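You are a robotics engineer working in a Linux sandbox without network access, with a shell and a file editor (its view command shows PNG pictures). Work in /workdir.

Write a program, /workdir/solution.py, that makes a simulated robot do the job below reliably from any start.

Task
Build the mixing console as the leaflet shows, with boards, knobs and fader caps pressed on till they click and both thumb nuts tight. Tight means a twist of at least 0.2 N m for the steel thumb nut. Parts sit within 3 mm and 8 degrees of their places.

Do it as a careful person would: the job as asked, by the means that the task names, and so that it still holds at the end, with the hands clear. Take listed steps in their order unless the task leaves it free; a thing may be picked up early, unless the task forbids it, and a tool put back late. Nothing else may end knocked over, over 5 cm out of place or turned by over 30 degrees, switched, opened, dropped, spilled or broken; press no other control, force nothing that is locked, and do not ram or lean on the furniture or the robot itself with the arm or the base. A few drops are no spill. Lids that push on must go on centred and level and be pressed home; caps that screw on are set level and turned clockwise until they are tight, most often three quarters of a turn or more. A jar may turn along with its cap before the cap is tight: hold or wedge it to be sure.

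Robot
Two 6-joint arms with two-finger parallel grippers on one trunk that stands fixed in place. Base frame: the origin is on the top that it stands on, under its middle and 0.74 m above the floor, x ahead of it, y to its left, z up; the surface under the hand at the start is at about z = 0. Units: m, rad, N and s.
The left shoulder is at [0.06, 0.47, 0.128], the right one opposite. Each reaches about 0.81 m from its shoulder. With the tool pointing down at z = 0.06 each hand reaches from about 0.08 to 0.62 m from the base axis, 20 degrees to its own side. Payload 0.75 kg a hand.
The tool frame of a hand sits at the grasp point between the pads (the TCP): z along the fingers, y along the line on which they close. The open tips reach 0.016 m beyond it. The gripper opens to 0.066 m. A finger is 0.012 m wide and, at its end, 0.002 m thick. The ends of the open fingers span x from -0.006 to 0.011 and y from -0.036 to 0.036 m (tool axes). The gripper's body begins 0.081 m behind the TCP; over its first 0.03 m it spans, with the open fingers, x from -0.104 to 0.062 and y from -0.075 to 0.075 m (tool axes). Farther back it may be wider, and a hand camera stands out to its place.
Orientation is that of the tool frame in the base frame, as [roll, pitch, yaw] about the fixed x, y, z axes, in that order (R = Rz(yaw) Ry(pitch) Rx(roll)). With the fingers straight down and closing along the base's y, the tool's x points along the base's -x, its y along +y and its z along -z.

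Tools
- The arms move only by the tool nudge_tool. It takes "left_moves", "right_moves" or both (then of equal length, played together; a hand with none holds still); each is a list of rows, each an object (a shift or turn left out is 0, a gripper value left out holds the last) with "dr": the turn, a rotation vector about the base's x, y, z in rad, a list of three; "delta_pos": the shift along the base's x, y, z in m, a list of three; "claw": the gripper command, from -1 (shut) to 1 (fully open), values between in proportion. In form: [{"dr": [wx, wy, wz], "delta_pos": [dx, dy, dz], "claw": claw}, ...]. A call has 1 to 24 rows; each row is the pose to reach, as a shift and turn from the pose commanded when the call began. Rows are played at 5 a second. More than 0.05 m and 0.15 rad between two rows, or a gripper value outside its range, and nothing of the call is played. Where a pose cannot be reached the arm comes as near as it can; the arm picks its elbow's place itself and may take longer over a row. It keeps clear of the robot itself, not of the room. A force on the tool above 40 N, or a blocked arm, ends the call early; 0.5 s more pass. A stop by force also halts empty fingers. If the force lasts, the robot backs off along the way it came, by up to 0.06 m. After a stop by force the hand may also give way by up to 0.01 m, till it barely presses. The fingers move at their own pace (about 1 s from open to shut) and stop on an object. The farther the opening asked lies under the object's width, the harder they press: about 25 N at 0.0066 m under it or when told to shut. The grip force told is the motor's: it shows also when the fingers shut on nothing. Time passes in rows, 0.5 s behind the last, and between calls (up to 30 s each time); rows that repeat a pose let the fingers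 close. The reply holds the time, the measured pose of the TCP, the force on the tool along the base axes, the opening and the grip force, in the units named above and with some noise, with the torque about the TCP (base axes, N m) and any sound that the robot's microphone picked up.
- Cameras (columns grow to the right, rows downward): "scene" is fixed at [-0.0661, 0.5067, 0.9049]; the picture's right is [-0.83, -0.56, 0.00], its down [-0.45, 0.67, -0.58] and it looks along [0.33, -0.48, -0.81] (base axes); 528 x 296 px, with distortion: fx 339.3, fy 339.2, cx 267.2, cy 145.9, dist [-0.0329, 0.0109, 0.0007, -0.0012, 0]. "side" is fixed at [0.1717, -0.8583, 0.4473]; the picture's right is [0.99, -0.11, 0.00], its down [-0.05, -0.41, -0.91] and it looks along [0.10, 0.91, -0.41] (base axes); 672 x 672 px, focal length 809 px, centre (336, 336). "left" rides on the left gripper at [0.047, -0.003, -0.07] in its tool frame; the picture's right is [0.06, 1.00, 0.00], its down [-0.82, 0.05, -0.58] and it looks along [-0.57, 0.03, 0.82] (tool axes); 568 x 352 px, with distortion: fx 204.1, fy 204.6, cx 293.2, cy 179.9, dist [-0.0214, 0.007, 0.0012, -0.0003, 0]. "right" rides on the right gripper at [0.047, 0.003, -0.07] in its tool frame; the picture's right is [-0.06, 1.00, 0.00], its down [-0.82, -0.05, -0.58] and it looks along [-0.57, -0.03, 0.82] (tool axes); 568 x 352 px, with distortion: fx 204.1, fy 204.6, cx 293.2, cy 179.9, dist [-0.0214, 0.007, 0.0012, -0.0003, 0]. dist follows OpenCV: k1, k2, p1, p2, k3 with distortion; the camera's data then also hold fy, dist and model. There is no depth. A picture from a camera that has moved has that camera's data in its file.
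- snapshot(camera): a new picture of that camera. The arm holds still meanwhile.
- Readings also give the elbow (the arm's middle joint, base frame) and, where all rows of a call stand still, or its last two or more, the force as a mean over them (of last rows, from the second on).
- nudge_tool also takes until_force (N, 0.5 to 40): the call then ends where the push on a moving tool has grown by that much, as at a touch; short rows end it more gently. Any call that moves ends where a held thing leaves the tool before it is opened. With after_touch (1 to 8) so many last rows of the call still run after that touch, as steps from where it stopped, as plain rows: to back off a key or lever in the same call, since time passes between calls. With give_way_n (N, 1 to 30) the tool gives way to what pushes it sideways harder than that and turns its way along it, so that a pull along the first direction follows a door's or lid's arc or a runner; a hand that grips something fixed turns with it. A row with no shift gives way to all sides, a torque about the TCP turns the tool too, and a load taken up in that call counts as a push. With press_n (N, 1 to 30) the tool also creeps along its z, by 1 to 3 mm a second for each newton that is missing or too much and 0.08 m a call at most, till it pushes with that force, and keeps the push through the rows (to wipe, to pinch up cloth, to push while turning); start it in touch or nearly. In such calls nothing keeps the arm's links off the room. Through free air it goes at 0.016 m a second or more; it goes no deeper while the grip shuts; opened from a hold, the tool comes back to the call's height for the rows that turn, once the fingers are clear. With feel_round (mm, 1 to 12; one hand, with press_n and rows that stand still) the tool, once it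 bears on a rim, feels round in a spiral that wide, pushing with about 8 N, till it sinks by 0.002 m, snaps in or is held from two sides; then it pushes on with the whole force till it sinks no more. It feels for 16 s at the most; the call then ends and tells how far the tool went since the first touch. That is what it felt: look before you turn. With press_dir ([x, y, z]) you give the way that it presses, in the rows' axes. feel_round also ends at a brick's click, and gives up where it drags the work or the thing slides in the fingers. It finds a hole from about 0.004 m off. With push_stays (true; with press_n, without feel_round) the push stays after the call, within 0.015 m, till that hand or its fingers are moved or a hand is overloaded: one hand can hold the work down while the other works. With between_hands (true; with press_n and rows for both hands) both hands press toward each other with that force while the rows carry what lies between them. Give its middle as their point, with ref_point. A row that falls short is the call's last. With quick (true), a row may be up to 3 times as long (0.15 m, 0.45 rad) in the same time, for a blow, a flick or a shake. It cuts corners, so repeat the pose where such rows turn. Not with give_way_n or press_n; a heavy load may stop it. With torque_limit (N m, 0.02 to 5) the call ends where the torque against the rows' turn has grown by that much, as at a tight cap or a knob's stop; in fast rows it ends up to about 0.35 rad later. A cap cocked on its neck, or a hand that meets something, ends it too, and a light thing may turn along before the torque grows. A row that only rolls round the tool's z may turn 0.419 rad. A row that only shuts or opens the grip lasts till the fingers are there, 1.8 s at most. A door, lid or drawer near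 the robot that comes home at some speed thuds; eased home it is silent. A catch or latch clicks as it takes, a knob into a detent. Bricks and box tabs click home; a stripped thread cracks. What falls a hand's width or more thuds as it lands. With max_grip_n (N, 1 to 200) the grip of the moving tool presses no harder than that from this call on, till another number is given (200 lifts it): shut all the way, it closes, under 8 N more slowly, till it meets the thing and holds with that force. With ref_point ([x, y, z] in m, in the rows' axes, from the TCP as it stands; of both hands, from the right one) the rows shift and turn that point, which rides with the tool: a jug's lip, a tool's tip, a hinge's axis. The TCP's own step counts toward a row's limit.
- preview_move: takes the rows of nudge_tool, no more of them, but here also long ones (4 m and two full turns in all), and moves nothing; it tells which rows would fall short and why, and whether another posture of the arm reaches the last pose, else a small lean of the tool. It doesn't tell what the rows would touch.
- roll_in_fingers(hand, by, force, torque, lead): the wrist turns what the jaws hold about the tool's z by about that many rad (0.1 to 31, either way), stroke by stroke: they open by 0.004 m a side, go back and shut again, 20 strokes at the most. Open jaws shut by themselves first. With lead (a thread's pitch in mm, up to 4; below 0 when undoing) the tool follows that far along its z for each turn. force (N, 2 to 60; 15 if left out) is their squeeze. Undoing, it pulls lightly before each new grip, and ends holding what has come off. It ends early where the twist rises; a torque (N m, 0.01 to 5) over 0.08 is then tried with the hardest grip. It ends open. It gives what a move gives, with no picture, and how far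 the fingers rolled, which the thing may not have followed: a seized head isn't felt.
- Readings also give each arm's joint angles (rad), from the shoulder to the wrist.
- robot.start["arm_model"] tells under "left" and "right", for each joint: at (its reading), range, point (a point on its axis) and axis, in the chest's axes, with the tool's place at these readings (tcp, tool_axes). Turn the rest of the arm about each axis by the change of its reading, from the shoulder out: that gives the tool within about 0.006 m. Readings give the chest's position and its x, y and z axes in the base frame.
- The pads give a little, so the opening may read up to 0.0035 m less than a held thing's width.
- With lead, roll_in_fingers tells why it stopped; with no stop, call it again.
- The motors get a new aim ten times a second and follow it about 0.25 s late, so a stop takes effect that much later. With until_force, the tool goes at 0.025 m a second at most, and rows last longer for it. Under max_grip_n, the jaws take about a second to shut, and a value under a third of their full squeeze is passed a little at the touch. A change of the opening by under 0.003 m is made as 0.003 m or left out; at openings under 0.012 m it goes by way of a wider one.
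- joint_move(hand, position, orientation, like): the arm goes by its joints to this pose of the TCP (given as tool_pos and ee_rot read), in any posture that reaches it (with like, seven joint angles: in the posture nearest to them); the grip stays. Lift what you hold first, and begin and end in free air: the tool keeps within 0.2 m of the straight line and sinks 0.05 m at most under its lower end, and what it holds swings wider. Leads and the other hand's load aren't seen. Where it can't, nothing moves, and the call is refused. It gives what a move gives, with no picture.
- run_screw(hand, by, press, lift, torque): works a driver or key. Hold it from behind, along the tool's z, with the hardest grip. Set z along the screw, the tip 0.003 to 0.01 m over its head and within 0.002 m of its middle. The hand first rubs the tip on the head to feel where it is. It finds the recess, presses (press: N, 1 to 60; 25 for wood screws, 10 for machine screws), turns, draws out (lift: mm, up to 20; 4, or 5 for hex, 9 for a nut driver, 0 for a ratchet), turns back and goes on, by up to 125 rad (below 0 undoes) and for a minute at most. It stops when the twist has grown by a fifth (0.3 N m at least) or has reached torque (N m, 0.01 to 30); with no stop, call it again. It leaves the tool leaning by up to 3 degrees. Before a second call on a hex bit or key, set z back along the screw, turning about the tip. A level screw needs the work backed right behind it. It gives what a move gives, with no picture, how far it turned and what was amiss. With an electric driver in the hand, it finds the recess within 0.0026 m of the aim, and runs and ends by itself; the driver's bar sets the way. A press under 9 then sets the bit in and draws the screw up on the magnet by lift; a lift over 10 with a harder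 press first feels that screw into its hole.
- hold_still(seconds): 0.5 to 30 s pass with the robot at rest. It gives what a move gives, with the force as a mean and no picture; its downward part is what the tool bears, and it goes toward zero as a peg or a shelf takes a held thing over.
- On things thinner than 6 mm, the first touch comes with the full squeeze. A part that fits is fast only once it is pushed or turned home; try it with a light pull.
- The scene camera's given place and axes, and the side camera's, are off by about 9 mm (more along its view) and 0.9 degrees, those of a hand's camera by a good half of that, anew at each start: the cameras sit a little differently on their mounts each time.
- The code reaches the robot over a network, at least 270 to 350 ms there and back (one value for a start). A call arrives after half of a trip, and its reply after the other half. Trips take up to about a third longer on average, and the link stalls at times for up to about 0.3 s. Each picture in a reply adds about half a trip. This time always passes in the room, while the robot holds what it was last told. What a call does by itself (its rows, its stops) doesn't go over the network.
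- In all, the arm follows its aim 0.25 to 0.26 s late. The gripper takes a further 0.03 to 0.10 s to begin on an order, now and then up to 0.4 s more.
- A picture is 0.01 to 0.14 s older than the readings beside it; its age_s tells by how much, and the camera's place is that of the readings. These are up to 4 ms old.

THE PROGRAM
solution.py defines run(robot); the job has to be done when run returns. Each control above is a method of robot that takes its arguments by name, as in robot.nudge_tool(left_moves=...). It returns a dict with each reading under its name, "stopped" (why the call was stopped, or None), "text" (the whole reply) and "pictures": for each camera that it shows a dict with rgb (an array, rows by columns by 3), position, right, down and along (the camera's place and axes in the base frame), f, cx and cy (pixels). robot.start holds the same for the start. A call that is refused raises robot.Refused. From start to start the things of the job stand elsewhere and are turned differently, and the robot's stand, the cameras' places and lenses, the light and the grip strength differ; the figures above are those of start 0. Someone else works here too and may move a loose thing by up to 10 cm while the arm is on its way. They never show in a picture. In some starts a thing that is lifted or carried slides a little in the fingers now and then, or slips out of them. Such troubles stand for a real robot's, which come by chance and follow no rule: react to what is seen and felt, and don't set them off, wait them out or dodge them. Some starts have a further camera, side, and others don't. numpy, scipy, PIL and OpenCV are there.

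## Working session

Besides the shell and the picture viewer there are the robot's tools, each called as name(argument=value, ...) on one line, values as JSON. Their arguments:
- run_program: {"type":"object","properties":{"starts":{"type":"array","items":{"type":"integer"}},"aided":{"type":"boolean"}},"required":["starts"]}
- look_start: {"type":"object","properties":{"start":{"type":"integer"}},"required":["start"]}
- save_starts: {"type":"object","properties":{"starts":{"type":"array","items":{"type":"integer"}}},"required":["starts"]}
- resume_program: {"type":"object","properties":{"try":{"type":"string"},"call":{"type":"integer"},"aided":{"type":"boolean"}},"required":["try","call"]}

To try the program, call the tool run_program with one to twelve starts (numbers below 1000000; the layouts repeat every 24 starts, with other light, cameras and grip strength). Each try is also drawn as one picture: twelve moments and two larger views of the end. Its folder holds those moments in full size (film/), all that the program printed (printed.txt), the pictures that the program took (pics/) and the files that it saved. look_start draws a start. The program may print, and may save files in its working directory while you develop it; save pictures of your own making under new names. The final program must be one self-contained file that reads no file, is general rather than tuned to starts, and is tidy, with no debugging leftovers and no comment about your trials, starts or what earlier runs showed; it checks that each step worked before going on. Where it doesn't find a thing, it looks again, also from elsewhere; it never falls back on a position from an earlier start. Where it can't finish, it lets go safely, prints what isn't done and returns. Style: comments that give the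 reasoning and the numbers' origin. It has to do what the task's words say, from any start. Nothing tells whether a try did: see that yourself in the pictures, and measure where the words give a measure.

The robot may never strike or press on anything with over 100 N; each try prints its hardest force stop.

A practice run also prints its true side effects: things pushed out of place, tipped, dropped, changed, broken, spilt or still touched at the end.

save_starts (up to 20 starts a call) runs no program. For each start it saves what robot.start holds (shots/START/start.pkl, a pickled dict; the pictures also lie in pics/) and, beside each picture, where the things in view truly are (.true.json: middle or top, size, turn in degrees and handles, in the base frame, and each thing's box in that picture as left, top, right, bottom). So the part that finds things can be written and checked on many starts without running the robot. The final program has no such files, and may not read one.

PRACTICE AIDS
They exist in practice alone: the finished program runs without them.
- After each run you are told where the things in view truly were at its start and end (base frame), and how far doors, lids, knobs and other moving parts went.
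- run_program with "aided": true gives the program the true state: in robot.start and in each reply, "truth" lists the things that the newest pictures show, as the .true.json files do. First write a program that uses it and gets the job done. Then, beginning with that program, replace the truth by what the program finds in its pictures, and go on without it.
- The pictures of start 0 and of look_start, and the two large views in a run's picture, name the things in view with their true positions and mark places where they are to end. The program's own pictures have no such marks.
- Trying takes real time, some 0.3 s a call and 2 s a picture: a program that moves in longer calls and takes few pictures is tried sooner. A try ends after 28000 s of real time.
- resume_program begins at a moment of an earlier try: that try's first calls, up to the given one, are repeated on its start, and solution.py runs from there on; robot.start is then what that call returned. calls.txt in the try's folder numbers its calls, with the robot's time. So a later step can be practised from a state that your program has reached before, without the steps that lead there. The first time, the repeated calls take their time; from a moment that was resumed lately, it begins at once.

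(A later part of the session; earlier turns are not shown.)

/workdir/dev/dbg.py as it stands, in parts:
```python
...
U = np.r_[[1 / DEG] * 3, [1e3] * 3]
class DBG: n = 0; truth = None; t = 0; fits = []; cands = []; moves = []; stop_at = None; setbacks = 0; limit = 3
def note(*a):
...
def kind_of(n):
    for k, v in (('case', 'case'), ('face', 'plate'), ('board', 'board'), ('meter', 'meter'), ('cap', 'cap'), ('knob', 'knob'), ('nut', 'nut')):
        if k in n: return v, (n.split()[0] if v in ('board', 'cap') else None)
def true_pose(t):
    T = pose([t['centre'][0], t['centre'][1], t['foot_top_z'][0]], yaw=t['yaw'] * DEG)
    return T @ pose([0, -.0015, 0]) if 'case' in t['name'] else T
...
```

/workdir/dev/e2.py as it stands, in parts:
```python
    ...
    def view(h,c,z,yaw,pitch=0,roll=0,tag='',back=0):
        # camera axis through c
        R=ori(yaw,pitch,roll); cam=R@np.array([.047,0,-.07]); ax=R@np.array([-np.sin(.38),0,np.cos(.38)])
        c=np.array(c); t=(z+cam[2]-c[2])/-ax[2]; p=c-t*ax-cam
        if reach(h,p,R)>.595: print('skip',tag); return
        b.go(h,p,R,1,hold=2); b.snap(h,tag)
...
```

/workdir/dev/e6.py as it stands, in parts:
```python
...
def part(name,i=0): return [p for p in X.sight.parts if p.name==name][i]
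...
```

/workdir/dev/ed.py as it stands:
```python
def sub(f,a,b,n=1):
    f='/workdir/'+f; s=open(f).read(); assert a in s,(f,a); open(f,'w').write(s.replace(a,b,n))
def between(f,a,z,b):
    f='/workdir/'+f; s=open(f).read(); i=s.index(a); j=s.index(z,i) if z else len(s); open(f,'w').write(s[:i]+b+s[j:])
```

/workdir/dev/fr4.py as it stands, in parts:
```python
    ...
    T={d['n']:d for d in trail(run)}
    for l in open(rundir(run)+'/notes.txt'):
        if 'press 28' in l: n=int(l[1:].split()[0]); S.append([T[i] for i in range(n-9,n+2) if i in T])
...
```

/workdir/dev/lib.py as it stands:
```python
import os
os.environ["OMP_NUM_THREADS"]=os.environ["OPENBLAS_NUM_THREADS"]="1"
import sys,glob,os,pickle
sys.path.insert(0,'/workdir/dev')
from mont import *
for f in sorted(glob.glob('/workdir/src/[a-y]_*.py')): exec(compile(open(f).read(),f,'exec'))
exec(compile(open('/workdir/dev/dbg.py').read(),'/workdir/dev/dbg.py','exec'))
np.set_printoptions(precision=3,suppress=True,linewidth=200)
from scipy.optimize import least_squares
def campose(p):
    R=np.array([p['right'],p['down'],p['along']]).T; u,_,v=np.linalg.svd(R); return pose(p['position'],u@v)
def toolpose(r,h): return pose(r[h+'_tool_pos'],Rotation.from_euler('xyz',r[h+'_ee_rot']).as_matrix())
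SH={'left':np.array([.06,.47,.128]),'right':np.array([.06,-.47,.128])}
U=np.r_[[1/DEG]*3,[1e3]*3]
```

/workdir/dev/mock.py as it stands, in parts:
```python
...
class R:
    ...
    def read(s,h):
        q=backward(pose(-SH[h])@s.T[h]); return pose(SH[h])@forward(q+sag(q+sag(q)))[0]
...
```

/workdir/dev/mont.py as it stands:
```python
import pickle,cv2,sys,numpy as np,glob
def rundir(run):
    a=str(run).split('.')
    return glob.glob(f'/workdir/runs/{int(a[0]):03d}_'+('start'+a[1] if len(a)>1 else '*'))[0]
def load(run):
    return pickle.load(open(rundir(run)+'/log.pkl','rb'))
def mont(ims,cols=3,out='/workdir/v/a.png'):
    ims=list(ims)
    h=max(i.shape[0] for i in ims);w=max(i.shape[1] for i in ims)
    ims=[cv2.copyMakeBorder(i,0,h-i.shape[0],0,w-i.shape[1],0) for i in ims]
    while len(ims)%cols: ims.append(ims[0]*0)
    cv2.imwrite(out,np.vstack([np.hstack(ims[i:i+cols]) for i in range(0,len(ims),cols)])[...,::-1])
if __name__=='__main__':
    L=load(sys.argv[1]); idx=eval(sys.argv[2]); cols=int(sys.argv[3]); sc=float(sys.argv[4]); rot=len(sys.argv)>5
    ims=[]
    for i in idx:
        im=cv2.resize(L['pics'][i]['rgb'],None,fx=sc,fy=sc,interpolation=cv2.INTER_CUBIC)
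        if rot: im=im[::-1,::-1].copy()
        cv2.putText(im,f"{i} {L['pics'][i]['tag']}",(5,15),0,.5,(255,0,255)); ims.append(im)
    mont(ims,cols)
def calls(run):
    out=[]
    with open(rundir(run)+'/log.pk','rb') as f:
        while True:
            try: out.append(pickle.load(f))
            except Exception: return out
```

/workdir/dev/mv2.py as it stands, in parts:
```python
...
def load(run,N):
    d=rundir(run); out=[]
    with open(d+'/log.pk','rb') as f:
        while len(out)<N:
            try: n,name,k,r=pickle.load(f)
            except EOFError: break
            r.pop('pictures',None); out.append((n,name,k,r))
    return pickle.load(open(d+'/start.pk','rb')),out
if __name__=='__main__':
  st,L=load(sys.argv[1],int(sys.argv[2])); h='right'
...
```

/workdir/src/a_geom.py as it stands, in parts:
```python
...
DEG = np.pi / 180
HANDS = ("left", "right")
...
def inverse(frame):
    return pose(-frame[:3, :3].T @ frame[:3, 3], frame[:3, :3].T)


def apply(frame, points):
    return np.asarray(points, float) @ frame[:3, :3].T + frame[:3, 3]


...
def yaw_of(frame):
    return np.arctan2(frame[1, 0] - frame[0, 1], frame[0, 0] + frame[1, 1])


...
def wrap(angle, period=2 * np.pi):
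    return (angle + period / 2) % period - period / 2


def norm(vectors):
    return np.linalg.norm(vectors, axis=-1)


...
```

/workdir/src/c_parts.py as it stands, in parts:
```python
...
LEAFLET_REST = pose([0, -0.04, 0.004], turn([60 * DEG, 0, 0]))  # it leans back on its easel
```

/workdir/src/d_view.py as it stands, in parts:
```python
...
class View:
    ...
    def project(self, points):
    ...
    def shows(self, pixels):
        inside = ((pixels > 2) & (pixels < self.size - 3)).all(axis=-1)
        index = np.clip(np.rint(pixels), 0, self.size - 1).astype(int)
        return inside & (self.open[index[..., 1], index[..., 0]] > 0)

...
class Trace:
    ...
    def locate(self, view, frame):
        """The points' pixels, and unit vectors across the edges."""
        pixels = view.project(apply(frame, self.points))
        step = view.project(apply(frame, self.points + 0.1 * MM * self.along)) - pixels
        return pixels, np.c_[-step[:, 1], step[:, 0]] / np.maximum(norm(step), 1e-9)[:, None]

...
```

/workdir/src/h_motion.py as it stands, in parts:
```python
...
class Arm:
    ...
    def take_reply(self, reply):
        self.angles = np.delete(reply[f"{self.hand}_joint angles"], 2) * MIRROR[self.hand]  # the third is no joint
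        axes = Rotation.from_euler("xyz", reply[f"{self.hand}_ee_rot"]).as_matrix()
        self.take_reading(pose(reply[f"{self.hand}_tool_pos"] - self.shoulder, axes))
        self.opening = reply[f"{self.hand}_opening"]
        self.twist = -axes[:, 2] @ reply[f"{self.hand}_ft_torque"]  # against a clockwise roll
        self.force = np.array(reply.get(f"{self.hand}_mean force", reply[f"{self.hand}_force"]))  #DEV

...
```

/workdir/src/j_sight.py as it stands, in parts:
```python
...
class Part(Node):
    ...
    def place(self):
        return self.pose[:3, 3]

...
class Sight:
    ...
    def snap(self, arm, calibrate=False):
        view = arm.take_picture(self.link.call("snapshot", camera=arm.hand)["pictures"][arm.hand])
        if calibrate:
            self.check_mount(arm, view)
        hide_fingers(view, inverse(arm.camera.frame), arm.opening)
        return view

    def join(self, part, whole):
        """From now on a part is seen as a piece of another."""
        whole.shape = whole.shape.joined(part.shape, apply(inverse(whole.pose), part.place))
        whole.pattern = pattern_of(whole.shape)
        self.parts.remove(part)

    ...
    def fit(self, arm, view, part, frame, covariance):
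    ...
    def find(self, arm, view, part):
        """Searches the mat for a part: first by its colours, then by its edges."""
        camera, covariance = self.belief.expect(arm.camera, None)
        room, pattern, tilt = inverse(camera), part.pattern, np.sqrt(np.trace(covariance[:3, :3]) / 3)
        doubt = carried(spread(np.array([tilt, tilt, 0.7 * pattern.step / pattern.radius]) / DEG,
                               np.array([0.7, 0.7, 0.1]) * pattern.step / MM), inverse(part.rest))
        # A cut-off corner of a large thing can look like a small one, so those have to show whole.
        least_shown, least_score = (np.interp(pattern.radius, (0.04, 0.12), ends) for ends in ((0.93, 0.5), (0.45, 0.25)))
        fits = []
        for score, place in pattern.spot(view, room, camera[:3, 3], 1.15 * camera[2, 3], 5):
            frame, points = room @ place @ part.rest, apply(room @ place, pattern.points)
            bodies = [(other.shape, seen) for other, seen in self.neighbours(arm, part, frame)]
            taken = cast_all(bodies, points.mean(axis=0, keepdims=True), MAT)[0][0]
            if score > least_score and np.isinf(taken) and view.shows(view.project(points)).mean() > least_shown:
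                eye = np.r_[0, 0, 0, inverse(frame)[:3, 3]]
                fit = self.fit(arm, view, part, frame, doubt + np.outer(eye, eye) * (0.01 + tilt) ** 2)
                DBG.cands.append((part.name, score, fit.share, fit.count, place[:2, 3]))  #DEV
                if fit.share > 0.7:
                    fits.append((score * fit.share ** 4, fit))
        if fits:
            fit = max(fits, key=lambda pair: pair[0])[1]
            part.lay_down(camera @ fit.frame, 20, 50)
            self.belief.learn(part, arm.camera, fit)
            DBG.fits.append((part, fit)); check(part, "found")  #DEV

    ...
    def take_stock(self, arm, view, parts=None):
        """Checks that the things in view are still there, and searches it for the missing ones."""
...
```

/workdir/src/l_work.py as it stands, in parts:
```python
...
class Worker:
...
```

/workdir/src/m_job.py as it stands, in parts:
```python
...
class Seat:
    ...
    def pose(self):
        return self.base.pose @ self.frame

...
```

```bash
cd /workdir; cat dev/mock.py; cat mockall; python3 - <<'E'
import json,glob,numpy as np,collections
P=collections.defaultdict(list)
for s in range(24):
    T={}
    for f in glob.glob(f'shots/{s}/**/*.true.json',recursive=True):
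        d=json.load(open(f))
        for t in (d if isinstance(d,list) else d.get('things',[])): T[t['name']+str(np.round(t['centre'],2))]=t
    for t in T.values(): P[t['name'].split()[-1]].append(t['centre'][:2])
for k,v in P.items():
    v=np.array(v); r=np.hypot(v[:,0]-.06,abs(v[:,1])-.47)
    print(k,len(v),v.min(0),v.max(0),'r',r.min().round(3),r.max().round(3))
E
```

```text
# perfect perception and no physics: checks flow and planner
import sys,runpy,os,json,time
from lib import *
class R:
    class Refused(Exception): pass
    def __init__(s,n):
        s.start=pickle.load(open(f'/workdir/shots/{n}/start.pkl','rb')); s.T={h:toolpose(s.start,h) for h in HANDS}; s.op={h:.066 for h in HANDS}; s.n=int(n)
        s.things=json.load(open(f'/workdir/shots/{n}/pics/000_scene.true.json'))['things']
        for h in HANDS: q=backward(pose(-SH[h])@s.T[h]); s.T[h]=pose(SH[h])@forward(q-sag(q))[0]
    def mock(s,job,G):
        s.job=job; S=job.sight; s.G=G
        for t in s.things:
            p=[p for p in S.parts if (p.kind,p.colour)==kind_of(t['name']) and not p.found][0]; p.lay_down(true_pose(t),1,1)
        ks=[p for p in S.parts if p.kind=='knob']; ks[3].lay_down(ks[2].pose@pose([0,0,0]),1,1); ks[3].frame[1,3]+=.045
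        if s.n%24==23: job.leaflet.lay_down(pose([-.10,-.09,0],yaw=88*DEG)@LEAFLET_REST,1,1)
        else: job.leaflet.lay_down(pose([max(.44,max(p.place[0] for p in S.parts if -.25<p.place[1]<.19)+.035)+.04,-.03,0],yaw=-90*DEG)@LEAFLET_REST,1,1)
        C=G['Sight']; C.check_mount=lambda *a:None; C.track=lambda *a:True; C.check_way_round=lambda *a:None; C.take_stock=lambda *a:None; G['show']=lambda *a:None; G['save_state']=lambda *a:None
        pk=G['Worker'].pick
        def pick(w,part,plan): s.width=plan.grip.width; pk(w,part,plan)
        G['Worker'].pick=pick
        br=G['Arm'].bear
        def bear(a,f,*k): br(a,f,*k); job.link.clicks+=f>(26 if s.n==0 else 17)
        G['Arm'].bear=bear
        job.persist(job.survey)
    def snapshot(s,camera):
        p=dict(s.start['pictures'][camera]); C=s.read(camera)@MOUNTS[camera]; p.update(position=C[:3,3],right=C[:3,0],down=C[:3,1],along=C[:3,2],rgb=p['rgb'][:8,:8])
        return dict(pictures={camera:p},stopped=None,text='')
    def read(s,h):
        q=backward(pose(-SH[h])@s.T[h]); return pose(SH[h])@forward(q+sag(q+sag(q)))[0]
    def nudge_tool(s,**k):
        r=dict(s.start); r['stopped']='torque' if 'torque_limit' in k else None; r['pictures']={}; r['text']=''; del r['arm_model']
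        for h in HANDS:
            if h+'_moves' in k:
                m=k[h+'_moves']; assert 1<=len(m)<=24,len(m); json.dumps(k); Ts=[s.T[h]]+[stepped(s.T[h],np.r_[x['dr'],x['delta_pos']]) for x in m]
                for a,b in zip(Ts,Ts[1:]):
                    st=step_between(a,b); assert norm(st[3:])<=.05 and norm(st[:3])<=(.419 if norm(st[3:])<1e-3 else .15),st
                s.T[h]=Ts[-1]; s.start['time_s']+=len(m)*.2+.9
                for x in m:
                    if 'claw' in x: s.op[h]=(x['claw']+1)*.033 or s.width
            T=s.read(h); r[h+'_tool_pos']=T[:3,3]; r[h+'_ee_rot']=Rotation.from_matrix(T[:3,:3]).as_euler('xyz'); r[h+'_opening']=s.op[h]; r[h+'_joint angles']=np.insert(backward(pose(-SH[h])@T)*MIRROR[h],2,0); r[h+'_ft_torque']=[0,0,.4]
        return r
for n in sys.argv[1:]:
    os.system(f'rm -rf /tmp/m_start{n}; mkdir /tmp/m_start{n}'); os.chdir(f'/tmp/m_start{n}'); t=time.process_time(); print(n,end=' '); runpy.run_path('/workdir/solution.py')['run'](R(n))
    N=open('notes.txt').read(); print('   ',N.split('\n')[-2].split(']')[0],'cpu',round(time.process_time()-t),'relays',[''.join(w[0] for w in l.split('DOWN')[1].split('[')[0].split()) for l in N.split('\n') if 'PUT DOWN' in l],'routes',N.count('route'),flush=True)
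#!/bin/bash
cd /workdir/dev; python3 mock.py 0 1 2 3 4 5 6 7 8 9 10 11 > /tmp/m1.txt & python3 mock.py 12 13 14 15 16 17 18 19 20 21 22 23 > /tmp/m2.txt; wait
cat /tmp/m1.txt /tmp/m2.txt | uniq | tr '\n' ' ' | sed -E "s/The console is built. */ok /g; s/ [0-9]+s cpu [0-9]+ relays//g; s/'//g; s/routes ([0-9]*)/r\1 |/g" | cut -c1-2500; echo
case 24 [ 0.218 -0.023] [0.327 0.045] r 0.468 0.531
meter 24 [ 0.007 -0.4  ] [0.477 0.243] r 0.233 0.44
faceplate 24 [ 0.217 -0.297] [0.277 0.367] r 0.212 0.288
board 96 [ 0.114 -0.433] [0.316 0.416] r 0.137 0.43
nut 48 [-0.053 -0.312] [0.518 0.237] r 0.259 0.562
cap 96 [ 0.063 -0.35 ] [0.464 0.339] r 0.132 0.573
knob 72 [-0.018 -0.323] [0.535 0.4  ] r 0.147 0.531
```

```bash
cd /workdir/dev; cat > sv.py <<'E'
# replays the survey pictures of runs; each picture is also searched from scratch
from lib import *
import copy
def getlog(run):
    c=f'/workdir/dev/cache/sv_{run}.pk'
    if os.path.exists(c): return pickle.load(open(c,'rb'))
    d=rundir(run); out=[]; N=open(d+'/notes.txt').read(); i=N.find('SEAT meter'); end=int(N[N.rfind('[',0,i)+1:].split()[0]) if i>0 else 90
    with open(d+'/log.pk','rb') as f:
        while len(out)<min(end,90):
            try: out.append(pickle.load(f))
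            except EOFError: break
    os.makedirs('cache',exist_ok=True); r=pickle.load(open(d+'/start.pk','rb')),out; pickle.dump(r,open(c,'wb')); return r
class Rb:
    Refused=ValueError
    def snapshot(s,camera): return s.next
def truths(st,L):
    T={}
    for t in (st.get('truth') or [])+[t for l in L for t in l[3].get('truth') or []]:
        if kind_of(t['name']): T[t['name'],tuple(np.round(t['centre'],2))]=t
    return list(T.values())
note=lambda *a:None; check=lambda *a:None
def show(view): pass
def draw(view,tag):
    sc=2; im=cv2.resize(view.rgb,None,fx=sc,fy=sc,interpolation=cv2.INTER_CUBIC)
    for p,f in DBG.fits:
        if not hasattr(f,'dev'): continue
        px,ac=f.dev['edges'].locate(view,f.frame)
        for p,m in zip(px,f.dev['matched']): cv2.circle(im,tuple(int(v) for v in np.rint(((p+.5)*sc-.5)*8)),7,(0,255,255) if m else (255,0,255),-1,cv2.LINE_AA,3)
    cv2.imwrite(f'/tmp/sv_{tag}.jpg',im[...,::-1])
def judge(p,T):
    c=apply(p.pose,p.shape.centre); TT=[t for t in T if kind_of(t['name'])==(p.kind,p.colour)]; t=min(TT,key=lambda t:norm(t['centre']-c))
    return t,norm(t['centre']-c)<.03 and (p.period<.1 or abs(wrap(yaw_of(p.pose)-t['yaw']*DEG,np.pi if p.kind!='plate' else 2*np.pi))<.3)
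def go(run,verbose):
    st,L=getlog(run); rb=Rb(); rb.start=st; W=Worker(rb); T=truths(st,L); k=0; hit=collections.Counter(); tot=collections.Counter(); cpu=0
    for n,name,kw,r in L:
        if name!='snapshot':
            for a in W.arms: a.take_reply(r)
            continue
        rb.next=r; arm=W.arms[HANDS.index(kw['camera'])]; view=W.sight.snap(arm,calibrate=k<6); k+=1; DBG.fits,DBG.cands=[],[]
        if k<=6 or not W.leaflet.found: W.sight.take_stock(arm,view,[W.case]+[W.leaflet]*(k>6)); draw(view,f'{run}_{n}'); continue
        W.link.robot=None; V=copy.deepcopy(W); W.link.robot=rb; a2=V.arms[HANDS.index(kw['camera'])]
        for p in V.parts[2:]: p.found=False
        t0=time.process_time(); V.sight.take_stock(a2,view); cpu+=time.process_time()-t0; draw(view,f'{run}_{n}'); got=[]; msg=[]
        for p in V.parts[2:]:
            if p.found:
                t,ok=judge(p,T)
                if ok: got.append(id(t)); hit[id(t)]+=1
                elif p.kind!='knob' or verbose>1: msg.append(f'FALSE {p.name} {p.place[:2]*100}')
        cam=a2.camera.pose
        for t in T:
            p=[p for p in V.parts if (p.kind,p.colour)==kind_of(t['name'])][0]
            if p.kind=='case': continue
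            sh=view.shows(view.project(apply(inverse(cam)@true_pose(t),p.pattern.points))).mean(); d=norm(t['centre']-cam[:3,3]); ob=np.arccos(cam[2,3]/d)/DEG if d>cam[2,3] else 0
            if sh>(.95 if p.shape.radius<.04 else .75) and d<.45 and ob<45:
                tot[p.kind]+=1; tot[p.kind+'+']+=id(t) in got
                if id(t) not in got: msg.append(f"miss {p.name} sh{sh:.2f} d{d:.2f} o{ob:.0f} "+' '.join(f'{s:.2f}/{x:.2f}/{c}' for nm,s,x,c,at in DBG.cands if nm==p.name and norm(at-t['centre'][:2])<.03))
        DBG.fits=[]; was=[p.found for p in W.parts]; W.sight.take_stock(arm,view)
        if msg and verbose: print(run,n,'; '.join(msg))
    print(run,'pics',k,'cpu/pic %.1f'%(cpu/max(1,k-7)),{k:f"{tot[k+'+']}/{v}" for k,v in tot.items() if k[-1]!='+'},'least',sorted((hit[id(t)],t['name']) for t in T if 'case' not in t['name'])[:3],
      'END lacks',[p.name for p in W.parts if not p.found],'wrong',[p.name for p in W.parts[2:] if p.found and not judge(p,T)[1]],'leaflet',(W.leaflet.pose@inverse(LEAFLET_REST))[:2,3]*100,flush=True)
if __name__=='__main__':
    np.set_printoptions(precision=1)
    for run in sys.argv[2:]: go(run,int(sys.argv[1]))
E
(python3 sv.py 1 17.7 17.2 15.5 > /tmp/s1 & python3 sv.py 1 17.23 17.9 > /tmp/s2; wait); cat /tmp/s1 /tmp/s2 | cut -c1-330
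```

```text
17.7 20 FALSE yellow cap [ 29.8 -25. ]; miss yellow cap sh1.00 d0.28 o11 
17.7 22 miss yellow board sh1.00 d0.26 o0 ; miss blue board sh0.78 d0.32 o32 ; miss red cap sh1.00 d0.33 o36 ; miss yellow cap sh1.00 d0.30 o28 
17.7 24 miss red board sh0.84 d0.27 o0 ; miss yellow board sh1.00 d0.28 o10 ; miss yellow cap sh1.00 d0.32 o32 
17.7 29 miss knob sh1.00 d0.29 o19 
17.7 35 miss plate sh0.83 d0.28 o15 
17.7 48 miss blue board sh0.97 d0.40 o44 
17.7 51 miss knob sh1.00 d0.38 o39 
17.7 53 miss knob sh1.00 d0.39 o41 
17.7 71 miss knob sh1.00 d0.30 o45 
17.7 73 miss knob sh1.00 d0.29 o40 
17.7 80 FALSE yellow cap [ 29.8 -25.1]; miss yellow cap sh1.00 d0.28 o12 
17.7 82 miss yellow board sh1.00 d0.26 o0 ; miss blue board sh0.81 d0.32 o32 ; miss red cap sh1.00 d0.33 o36 ; miss yellow cap sh1.00 d0.30 o27 
17.7 84 miss red board sh0.84 d0.27 o0 ; miss yellow board sh1.00 d0.27 o10 ; miss yellow cap sh1.00 d0.32 o32 
17.7 89 miss knob sh1.00 d0.29 o19 ; miss knob sh1.00 d0.27 o0 
17.7 pics 40 cpu/pic 1.9 {'meter': '7/7', 'nut': '17/17', 'cap': '23/31', 'board': '13/22', 'knob': '8/15', 'plate': '2/3'} least [(0, 'console knob'), (3, 'red channel board'), (3, 'yellow channel board')] END lacks ['knob'] wrong ['knob'] leaflet [48.7 -6.8]
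17.2 22 miss yellow cap sh1.00 d0.34 o37 
17.2 24 miss red board sh1.00 d0.28 o13 ; miss yellow cap sh1.00 d0.36 o41 
17.2 pics 14 cpu/pic 1.9 {'meter': '2/2', 'nut': '4/4', 'cap': '9/11', 'board': '5/6', 'knob': '4/4'} least [(1, 'blue channel board'), (1, 'console knob'), (1, 'console knob')] END lacks [] wrong ['knob'] leaflet [47.4 -7.5]
15.5 18 miss yellow cap sh1.00 d0.27 o0 
15.5 22 miss red board sh1.00 d0.26 o0 ; miss blue board sh0.84 d0.29 o18 
15.5 24 miss red cap sh1.00 d0.38 o45 
15.5 31 miss knob sh1.00 d0.28 o19 
15.5 48 miss red cap sh0.98 d0.31 o44 
15.5 pics 20 cpu/pic 1.7 {'meter': '4/4', 'nut': '4/4', 'cap': '7/10', 'board': '6/8', 'knob': '4/5', 'plate': '1/1'} least [(1, 'blue channel board'), (1, 'console knob'), (1, 'yellow fader cap')] END lacks [] wrong ['knob'] leaflet [53.1 11.1]
17.23 28 miss plate sh0.77 d0.26 o0 
17.23 45 miss red cap sh1.00 d0.36 o40 ; miss yellow cap sh1.00 d0.37 o42 
17.23 54 miss plate sh0.76 d0.34 o33 
17.23 56 FALSE green cap [21.6 31.6]
17.23 57 miss knob sh1.00 d0.34 o33 
17.23 73 miss plate sh0.79 d0.26 o0 
17.23 75 miss plate sh0.76 d0.27 o0 
17.23 90 miss yellow cap sh1.00 d0.36 o42 
17.23 pics 39 cpu/pic 1.8 {'plate': '0/4', 'knob': '9/10', 'board': '17/17', 'cap': '13/16', 'meter': '2/2', 'nut': '4/4'} least [(1, 'faceplate'), (2, 'console knob'), (2, 'needle meter')] END lacks [] wrong ['knob'] leaflet [-11.3 -25.3]
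17.9 20 miss blue board sh0.76 d0.28 o18 
17.9 22 miss red board sh1.00 d0.27 o0 ; miss yellow board sh0.83 d0.28 o18 ; miss yellow cap sh1.00 d0.30 o26 
17.9 24 miss red board sh1.00 d0.28 o10 ; miss red cap sh1.00 d0.33 o36 
17.9 33 miss plate sh0.86 d0.28 o17 
17.9 42 miss yellow cap sh0.98 d0.30 o11 
17.9 44 miss green board sh0.86 d0.29 o7 
17.9 pics 20 cpu/pic 1.8 {'board': '5/10', 'nut': '7/7', 'cap': '15/18', 'meter': '3/3', 'knob': '9/9', 'plate': '0/1'} least [(1, 'blue channel board'), (1, 'red channel board'), (1, 'yellow channel board')] END lacks [] wrong [] leaflet [50.   1.6]
```

```bash
cd /workdir/dev; rm -rf ov notes.txt; python3 - <<'E'
from ed import *
sub('dev/sv.py','note=lambda *a:None; check=lambda *a:None\ndef show(view): pass','import lib; lib.note=lib.check=lib.show=lambda *a:None')
sub('dev/sv.py','min(end,90)','min(end,76)')
E
rm cache/sv_*; (python3 sv.py 1 17.7 17.2 > /tmp/s1 & python3 sv.py 1 15.5 17.9 > /tmp/s2; wait); cat /tmp/s1 /tmp/s2 | grep -v pics| cut -c1-430
cat > crop.py <<'E'
import cv2,sys,numpy as np
# crop.py tag:x,y ... (pixels of the original picture), half size S
S=int(sys.argv[1]); ims=[]
for a in sys.argv[2:]:
    t,c=a.split(':'); x,y=[2*int(v) for v in c.split(',')]; im=cv2.copyMakeBorder(cv2.imread(f'/tmp/sv_{t}.jpg'),*[2*S]*4,0)[y:y+4*S,x:x+4*S]; im=cv2.resize(im,(400,400),interpolation=cv2.INTER_CUBIC); cv2.putText(im,t,(2,14),0,.5,(255,0,255)); ims.append(im)
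while len(ims)%4: ims.append(ims[0]*0)
cv2.imwrite('/workdir/v/a.png',np.vstack([np.hstack(ims[i:i+4]) for i in range(0,len(ims),4)]))
E
```

```text
17.7 20 FALSE yellow cap [ 29.8 -25. ]; miss yellow cap sh1.00 d0.28 o11 0.60/0.48/33
17.7 22 miss yellow board sh1.00 d0.26 o0 0.50/0.64/183; miss blue board sh0.78 d0.32 o32 ; miss red cap sh1.00 d0.33 o36 0.70/0.50/20 0.47/0.25/16; miss yellow cap sh1.00 d0.30 o28 0.68/0.43/21
17.7 24 miss red board sh0.84 d0.27 o0 ; miss yellow board sh1.00 d0.28 o10 0.51/0.58/169; miss yellow cap sh1.00 d0.32 o32 0.69/0.60/25 0.65/0.44/27
17.7 29 miss knob sh1.00 d0.29 o19 
17.7 35 miss plate sh0.83 d0.28 o15 0.57/0.36/400
17.7 48 miss blue board sh0.97 d0.40 o44 
17.7 51 miss knob sh1.00 d0.38 o39 
17.7 53 miss knob sh1.00 d0.39 o41 
17.7 71 miss knob sh1.00 d0.30 o45 
17.7 73 miss knob sh1.00 d0.29 o40 
17.2 22 miss yellow cap sh1.00 d0.34 o37 0.71/0.57/21
17.2 24 miss red board sh1.00 d0.28 o13 ; miss yellow cap sh1.00 d0.36 o41 0.72/0.46/24 0.65/0.38/21
15.5 18 miss yellow cap sh1.00 d0.27 o0 0.62/0.58/12
15.5 22 miss red board sh1.00 d0.26 o0 ; miss blue board sh0.84 d0.29 o18 
15.5 24 miss red cap sh1.00 d0.38 o45 0.72/0.50/22
15.5 31 miss knob sh1.00 d0.28 o19 
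15.5 48 miss red cap sh0.98 d0.31 o44 
17.9 20 miss blue board sh0.76 d0.28 o18 0.45/0.54/209
17.9 22 miss red board sh1.00 d0.27 o0 ; miss yellow board sh0.83 d0.28 o18 ; miss yellow cap sh1.00 d0.30 o26 0.57/0.70/23
17.9 24 miss red board sh1.00 d0.28 o10 ; miss red cap sh1.00 d0.33 o36 0.71/0.43/23
17.9 33 miss plate sh0.86 d0.28 o17 0.57/0.41/348
17.9 42 miss yellow cap sh0.98 d0.30 o11 0.79/0.64/32
17.9 44 miss green board sh0.86 d0.29 o7 
```

```bash
cd /workdir/dev; ls crop.py; python3 - <<'E'
import cv2,numpy as np
ims=[cv2.imread(f'/tmp/sv_{t}.jpg') for t in ('17.7_22','17.9_22','17.7_35','17.2_24')]
ims=[cv2.resize(i,None,fx=.8,fy=.8,interpolation=cv2.INTER_AREA) for i in ims]
cv2.imwrite('/workdir/v/a.png',np.vstack([np.hstack(ims[:2]),np.hstack(ims[2:])]))
E
```

```text
crop.py
```

View /workdir/v/a.png

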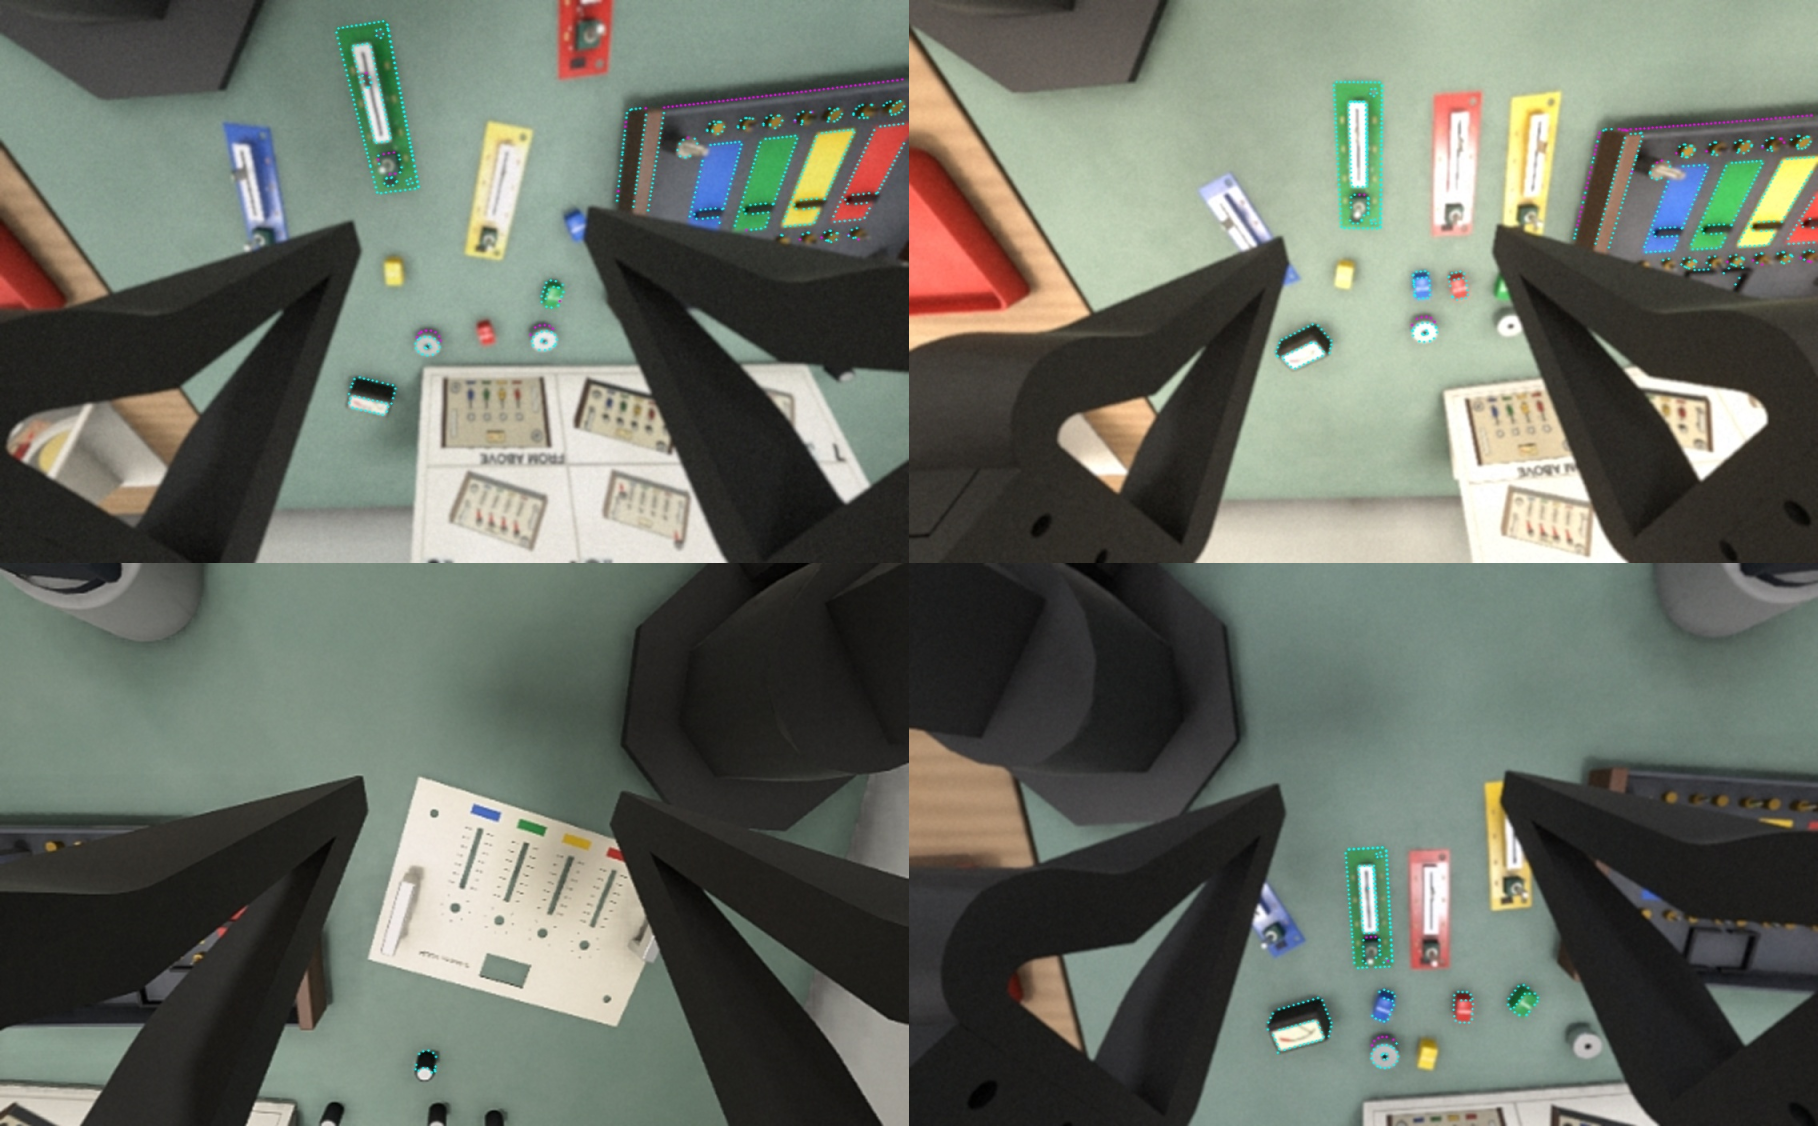

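```bash
cd /workdir/dev; python3 - <<'E'
from ed import *
sub('src/j_sight.py','DBG.cands.append((part.name, score, fit.share, fit.count, place[:2, 3]))  #DEV','DBG.cands.append((part.name, score, fit.share, fit.count, place[:2, 3])); DBG.tried.append((part, fit, frame))  #DEV')
sub('dev/dbg.py','class DBG: n = 0;','class DBG: tried = collections.deque(maxlen=200); n = 0;')
sub('dev/sv.py',"""                if id(t) not in got: msg""","""                if id(t) not in got: crop(view,p,inverse(cam)@true_pose(t),f'{run} {n}')
                if id(t) not in got: msg""")
sub('dev/sv.py',"k+=1; DBG.fits,DBG.cands=[],[]","k+=1; DBG.fits,DBG.cands=[],[]; DBG.tried.clear()")
sub('dev/sv.py',"def judge(","""CROPS=[]
def crop(view,p,frame,tag):
    c=view.project(apply(frame,p.shape.centre)); S=int(1.15*p.shape.radius*204/frame[2,3])+9; x,y=np.rint(c).astype(int); sc=150/S
    im=cv2.resize(cv2.copyMakeBorder(view.rgb,*[2*S]*4,0)[y+S:y+3*S,x+S:x+3*S],(300,300),interpolation=cv2.INTER_CUBIC)
    F=[f for q,f,fr in DBG.tried if q.name==p.name and norm(fr[:3,3]-frame[:3,3])<.035 and hasattr(f,'dev')]
    if F:
        f=max(F,key=lambda f:f.share); px,_=f.dev['edges'].locate(view,f.frame)
        for q,m in zip(px,f.dev['matched']): cv2.circle(im,tuple(int(v) for v in np.rint(((q-[x-S,y-S]+.5)*sc-.5)*8)),12,(0,255,255) if m else (255,0,255),-1,cv2.LINE_AA,3)
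    cv2.putText(im,tag,(2,14),0,.5,(255,255,255)); CROPS.append(im[...,::-1])
def judge(""")
open('/workdir/dev/sv.py','a').write("""    pickle.dump(CROPS,open(f'/tmp/crops_{sys.argv[2]}.pk','wb'))
""")
E
cat > svall <<'E'
#!/bin/bash
# svall verbose "runs A" "runs B"
cd /workdir/dev; rm -f /tmp/crops_*; (python3 sv.py $1 ${2:-17.7 17.2 15.5} > /tmp/s1 & python3 sv.py $1 ${3:-17.23 17.9} > /tmp/s2; wait); cat /tmp/s1 /tmp/s2 | sed "s/'//g" | cut -c1-${W:-300}
python3 - <<'F'
import pickle,glob,numpy as np,cv2
I=[i for f in glob.glob('/tmp/crops_*') for i in pickle.load(open(f,'rb'))][:24]
if I:
  I+=[I[0]*0]*(-len(I)%6); cv2.imwrite('/workdir/v/a.png',np.vstack([np.hstack(I[i:i+6]) for i in range(0,len(I),6)]))
F
E
chmod +x svall; time ./svall 0 "17.7 17.2" "17.9 15.5" >/dev/null
```

```text
real	1m49.002s
user	2m51.620s
sys	0m5.068s
```

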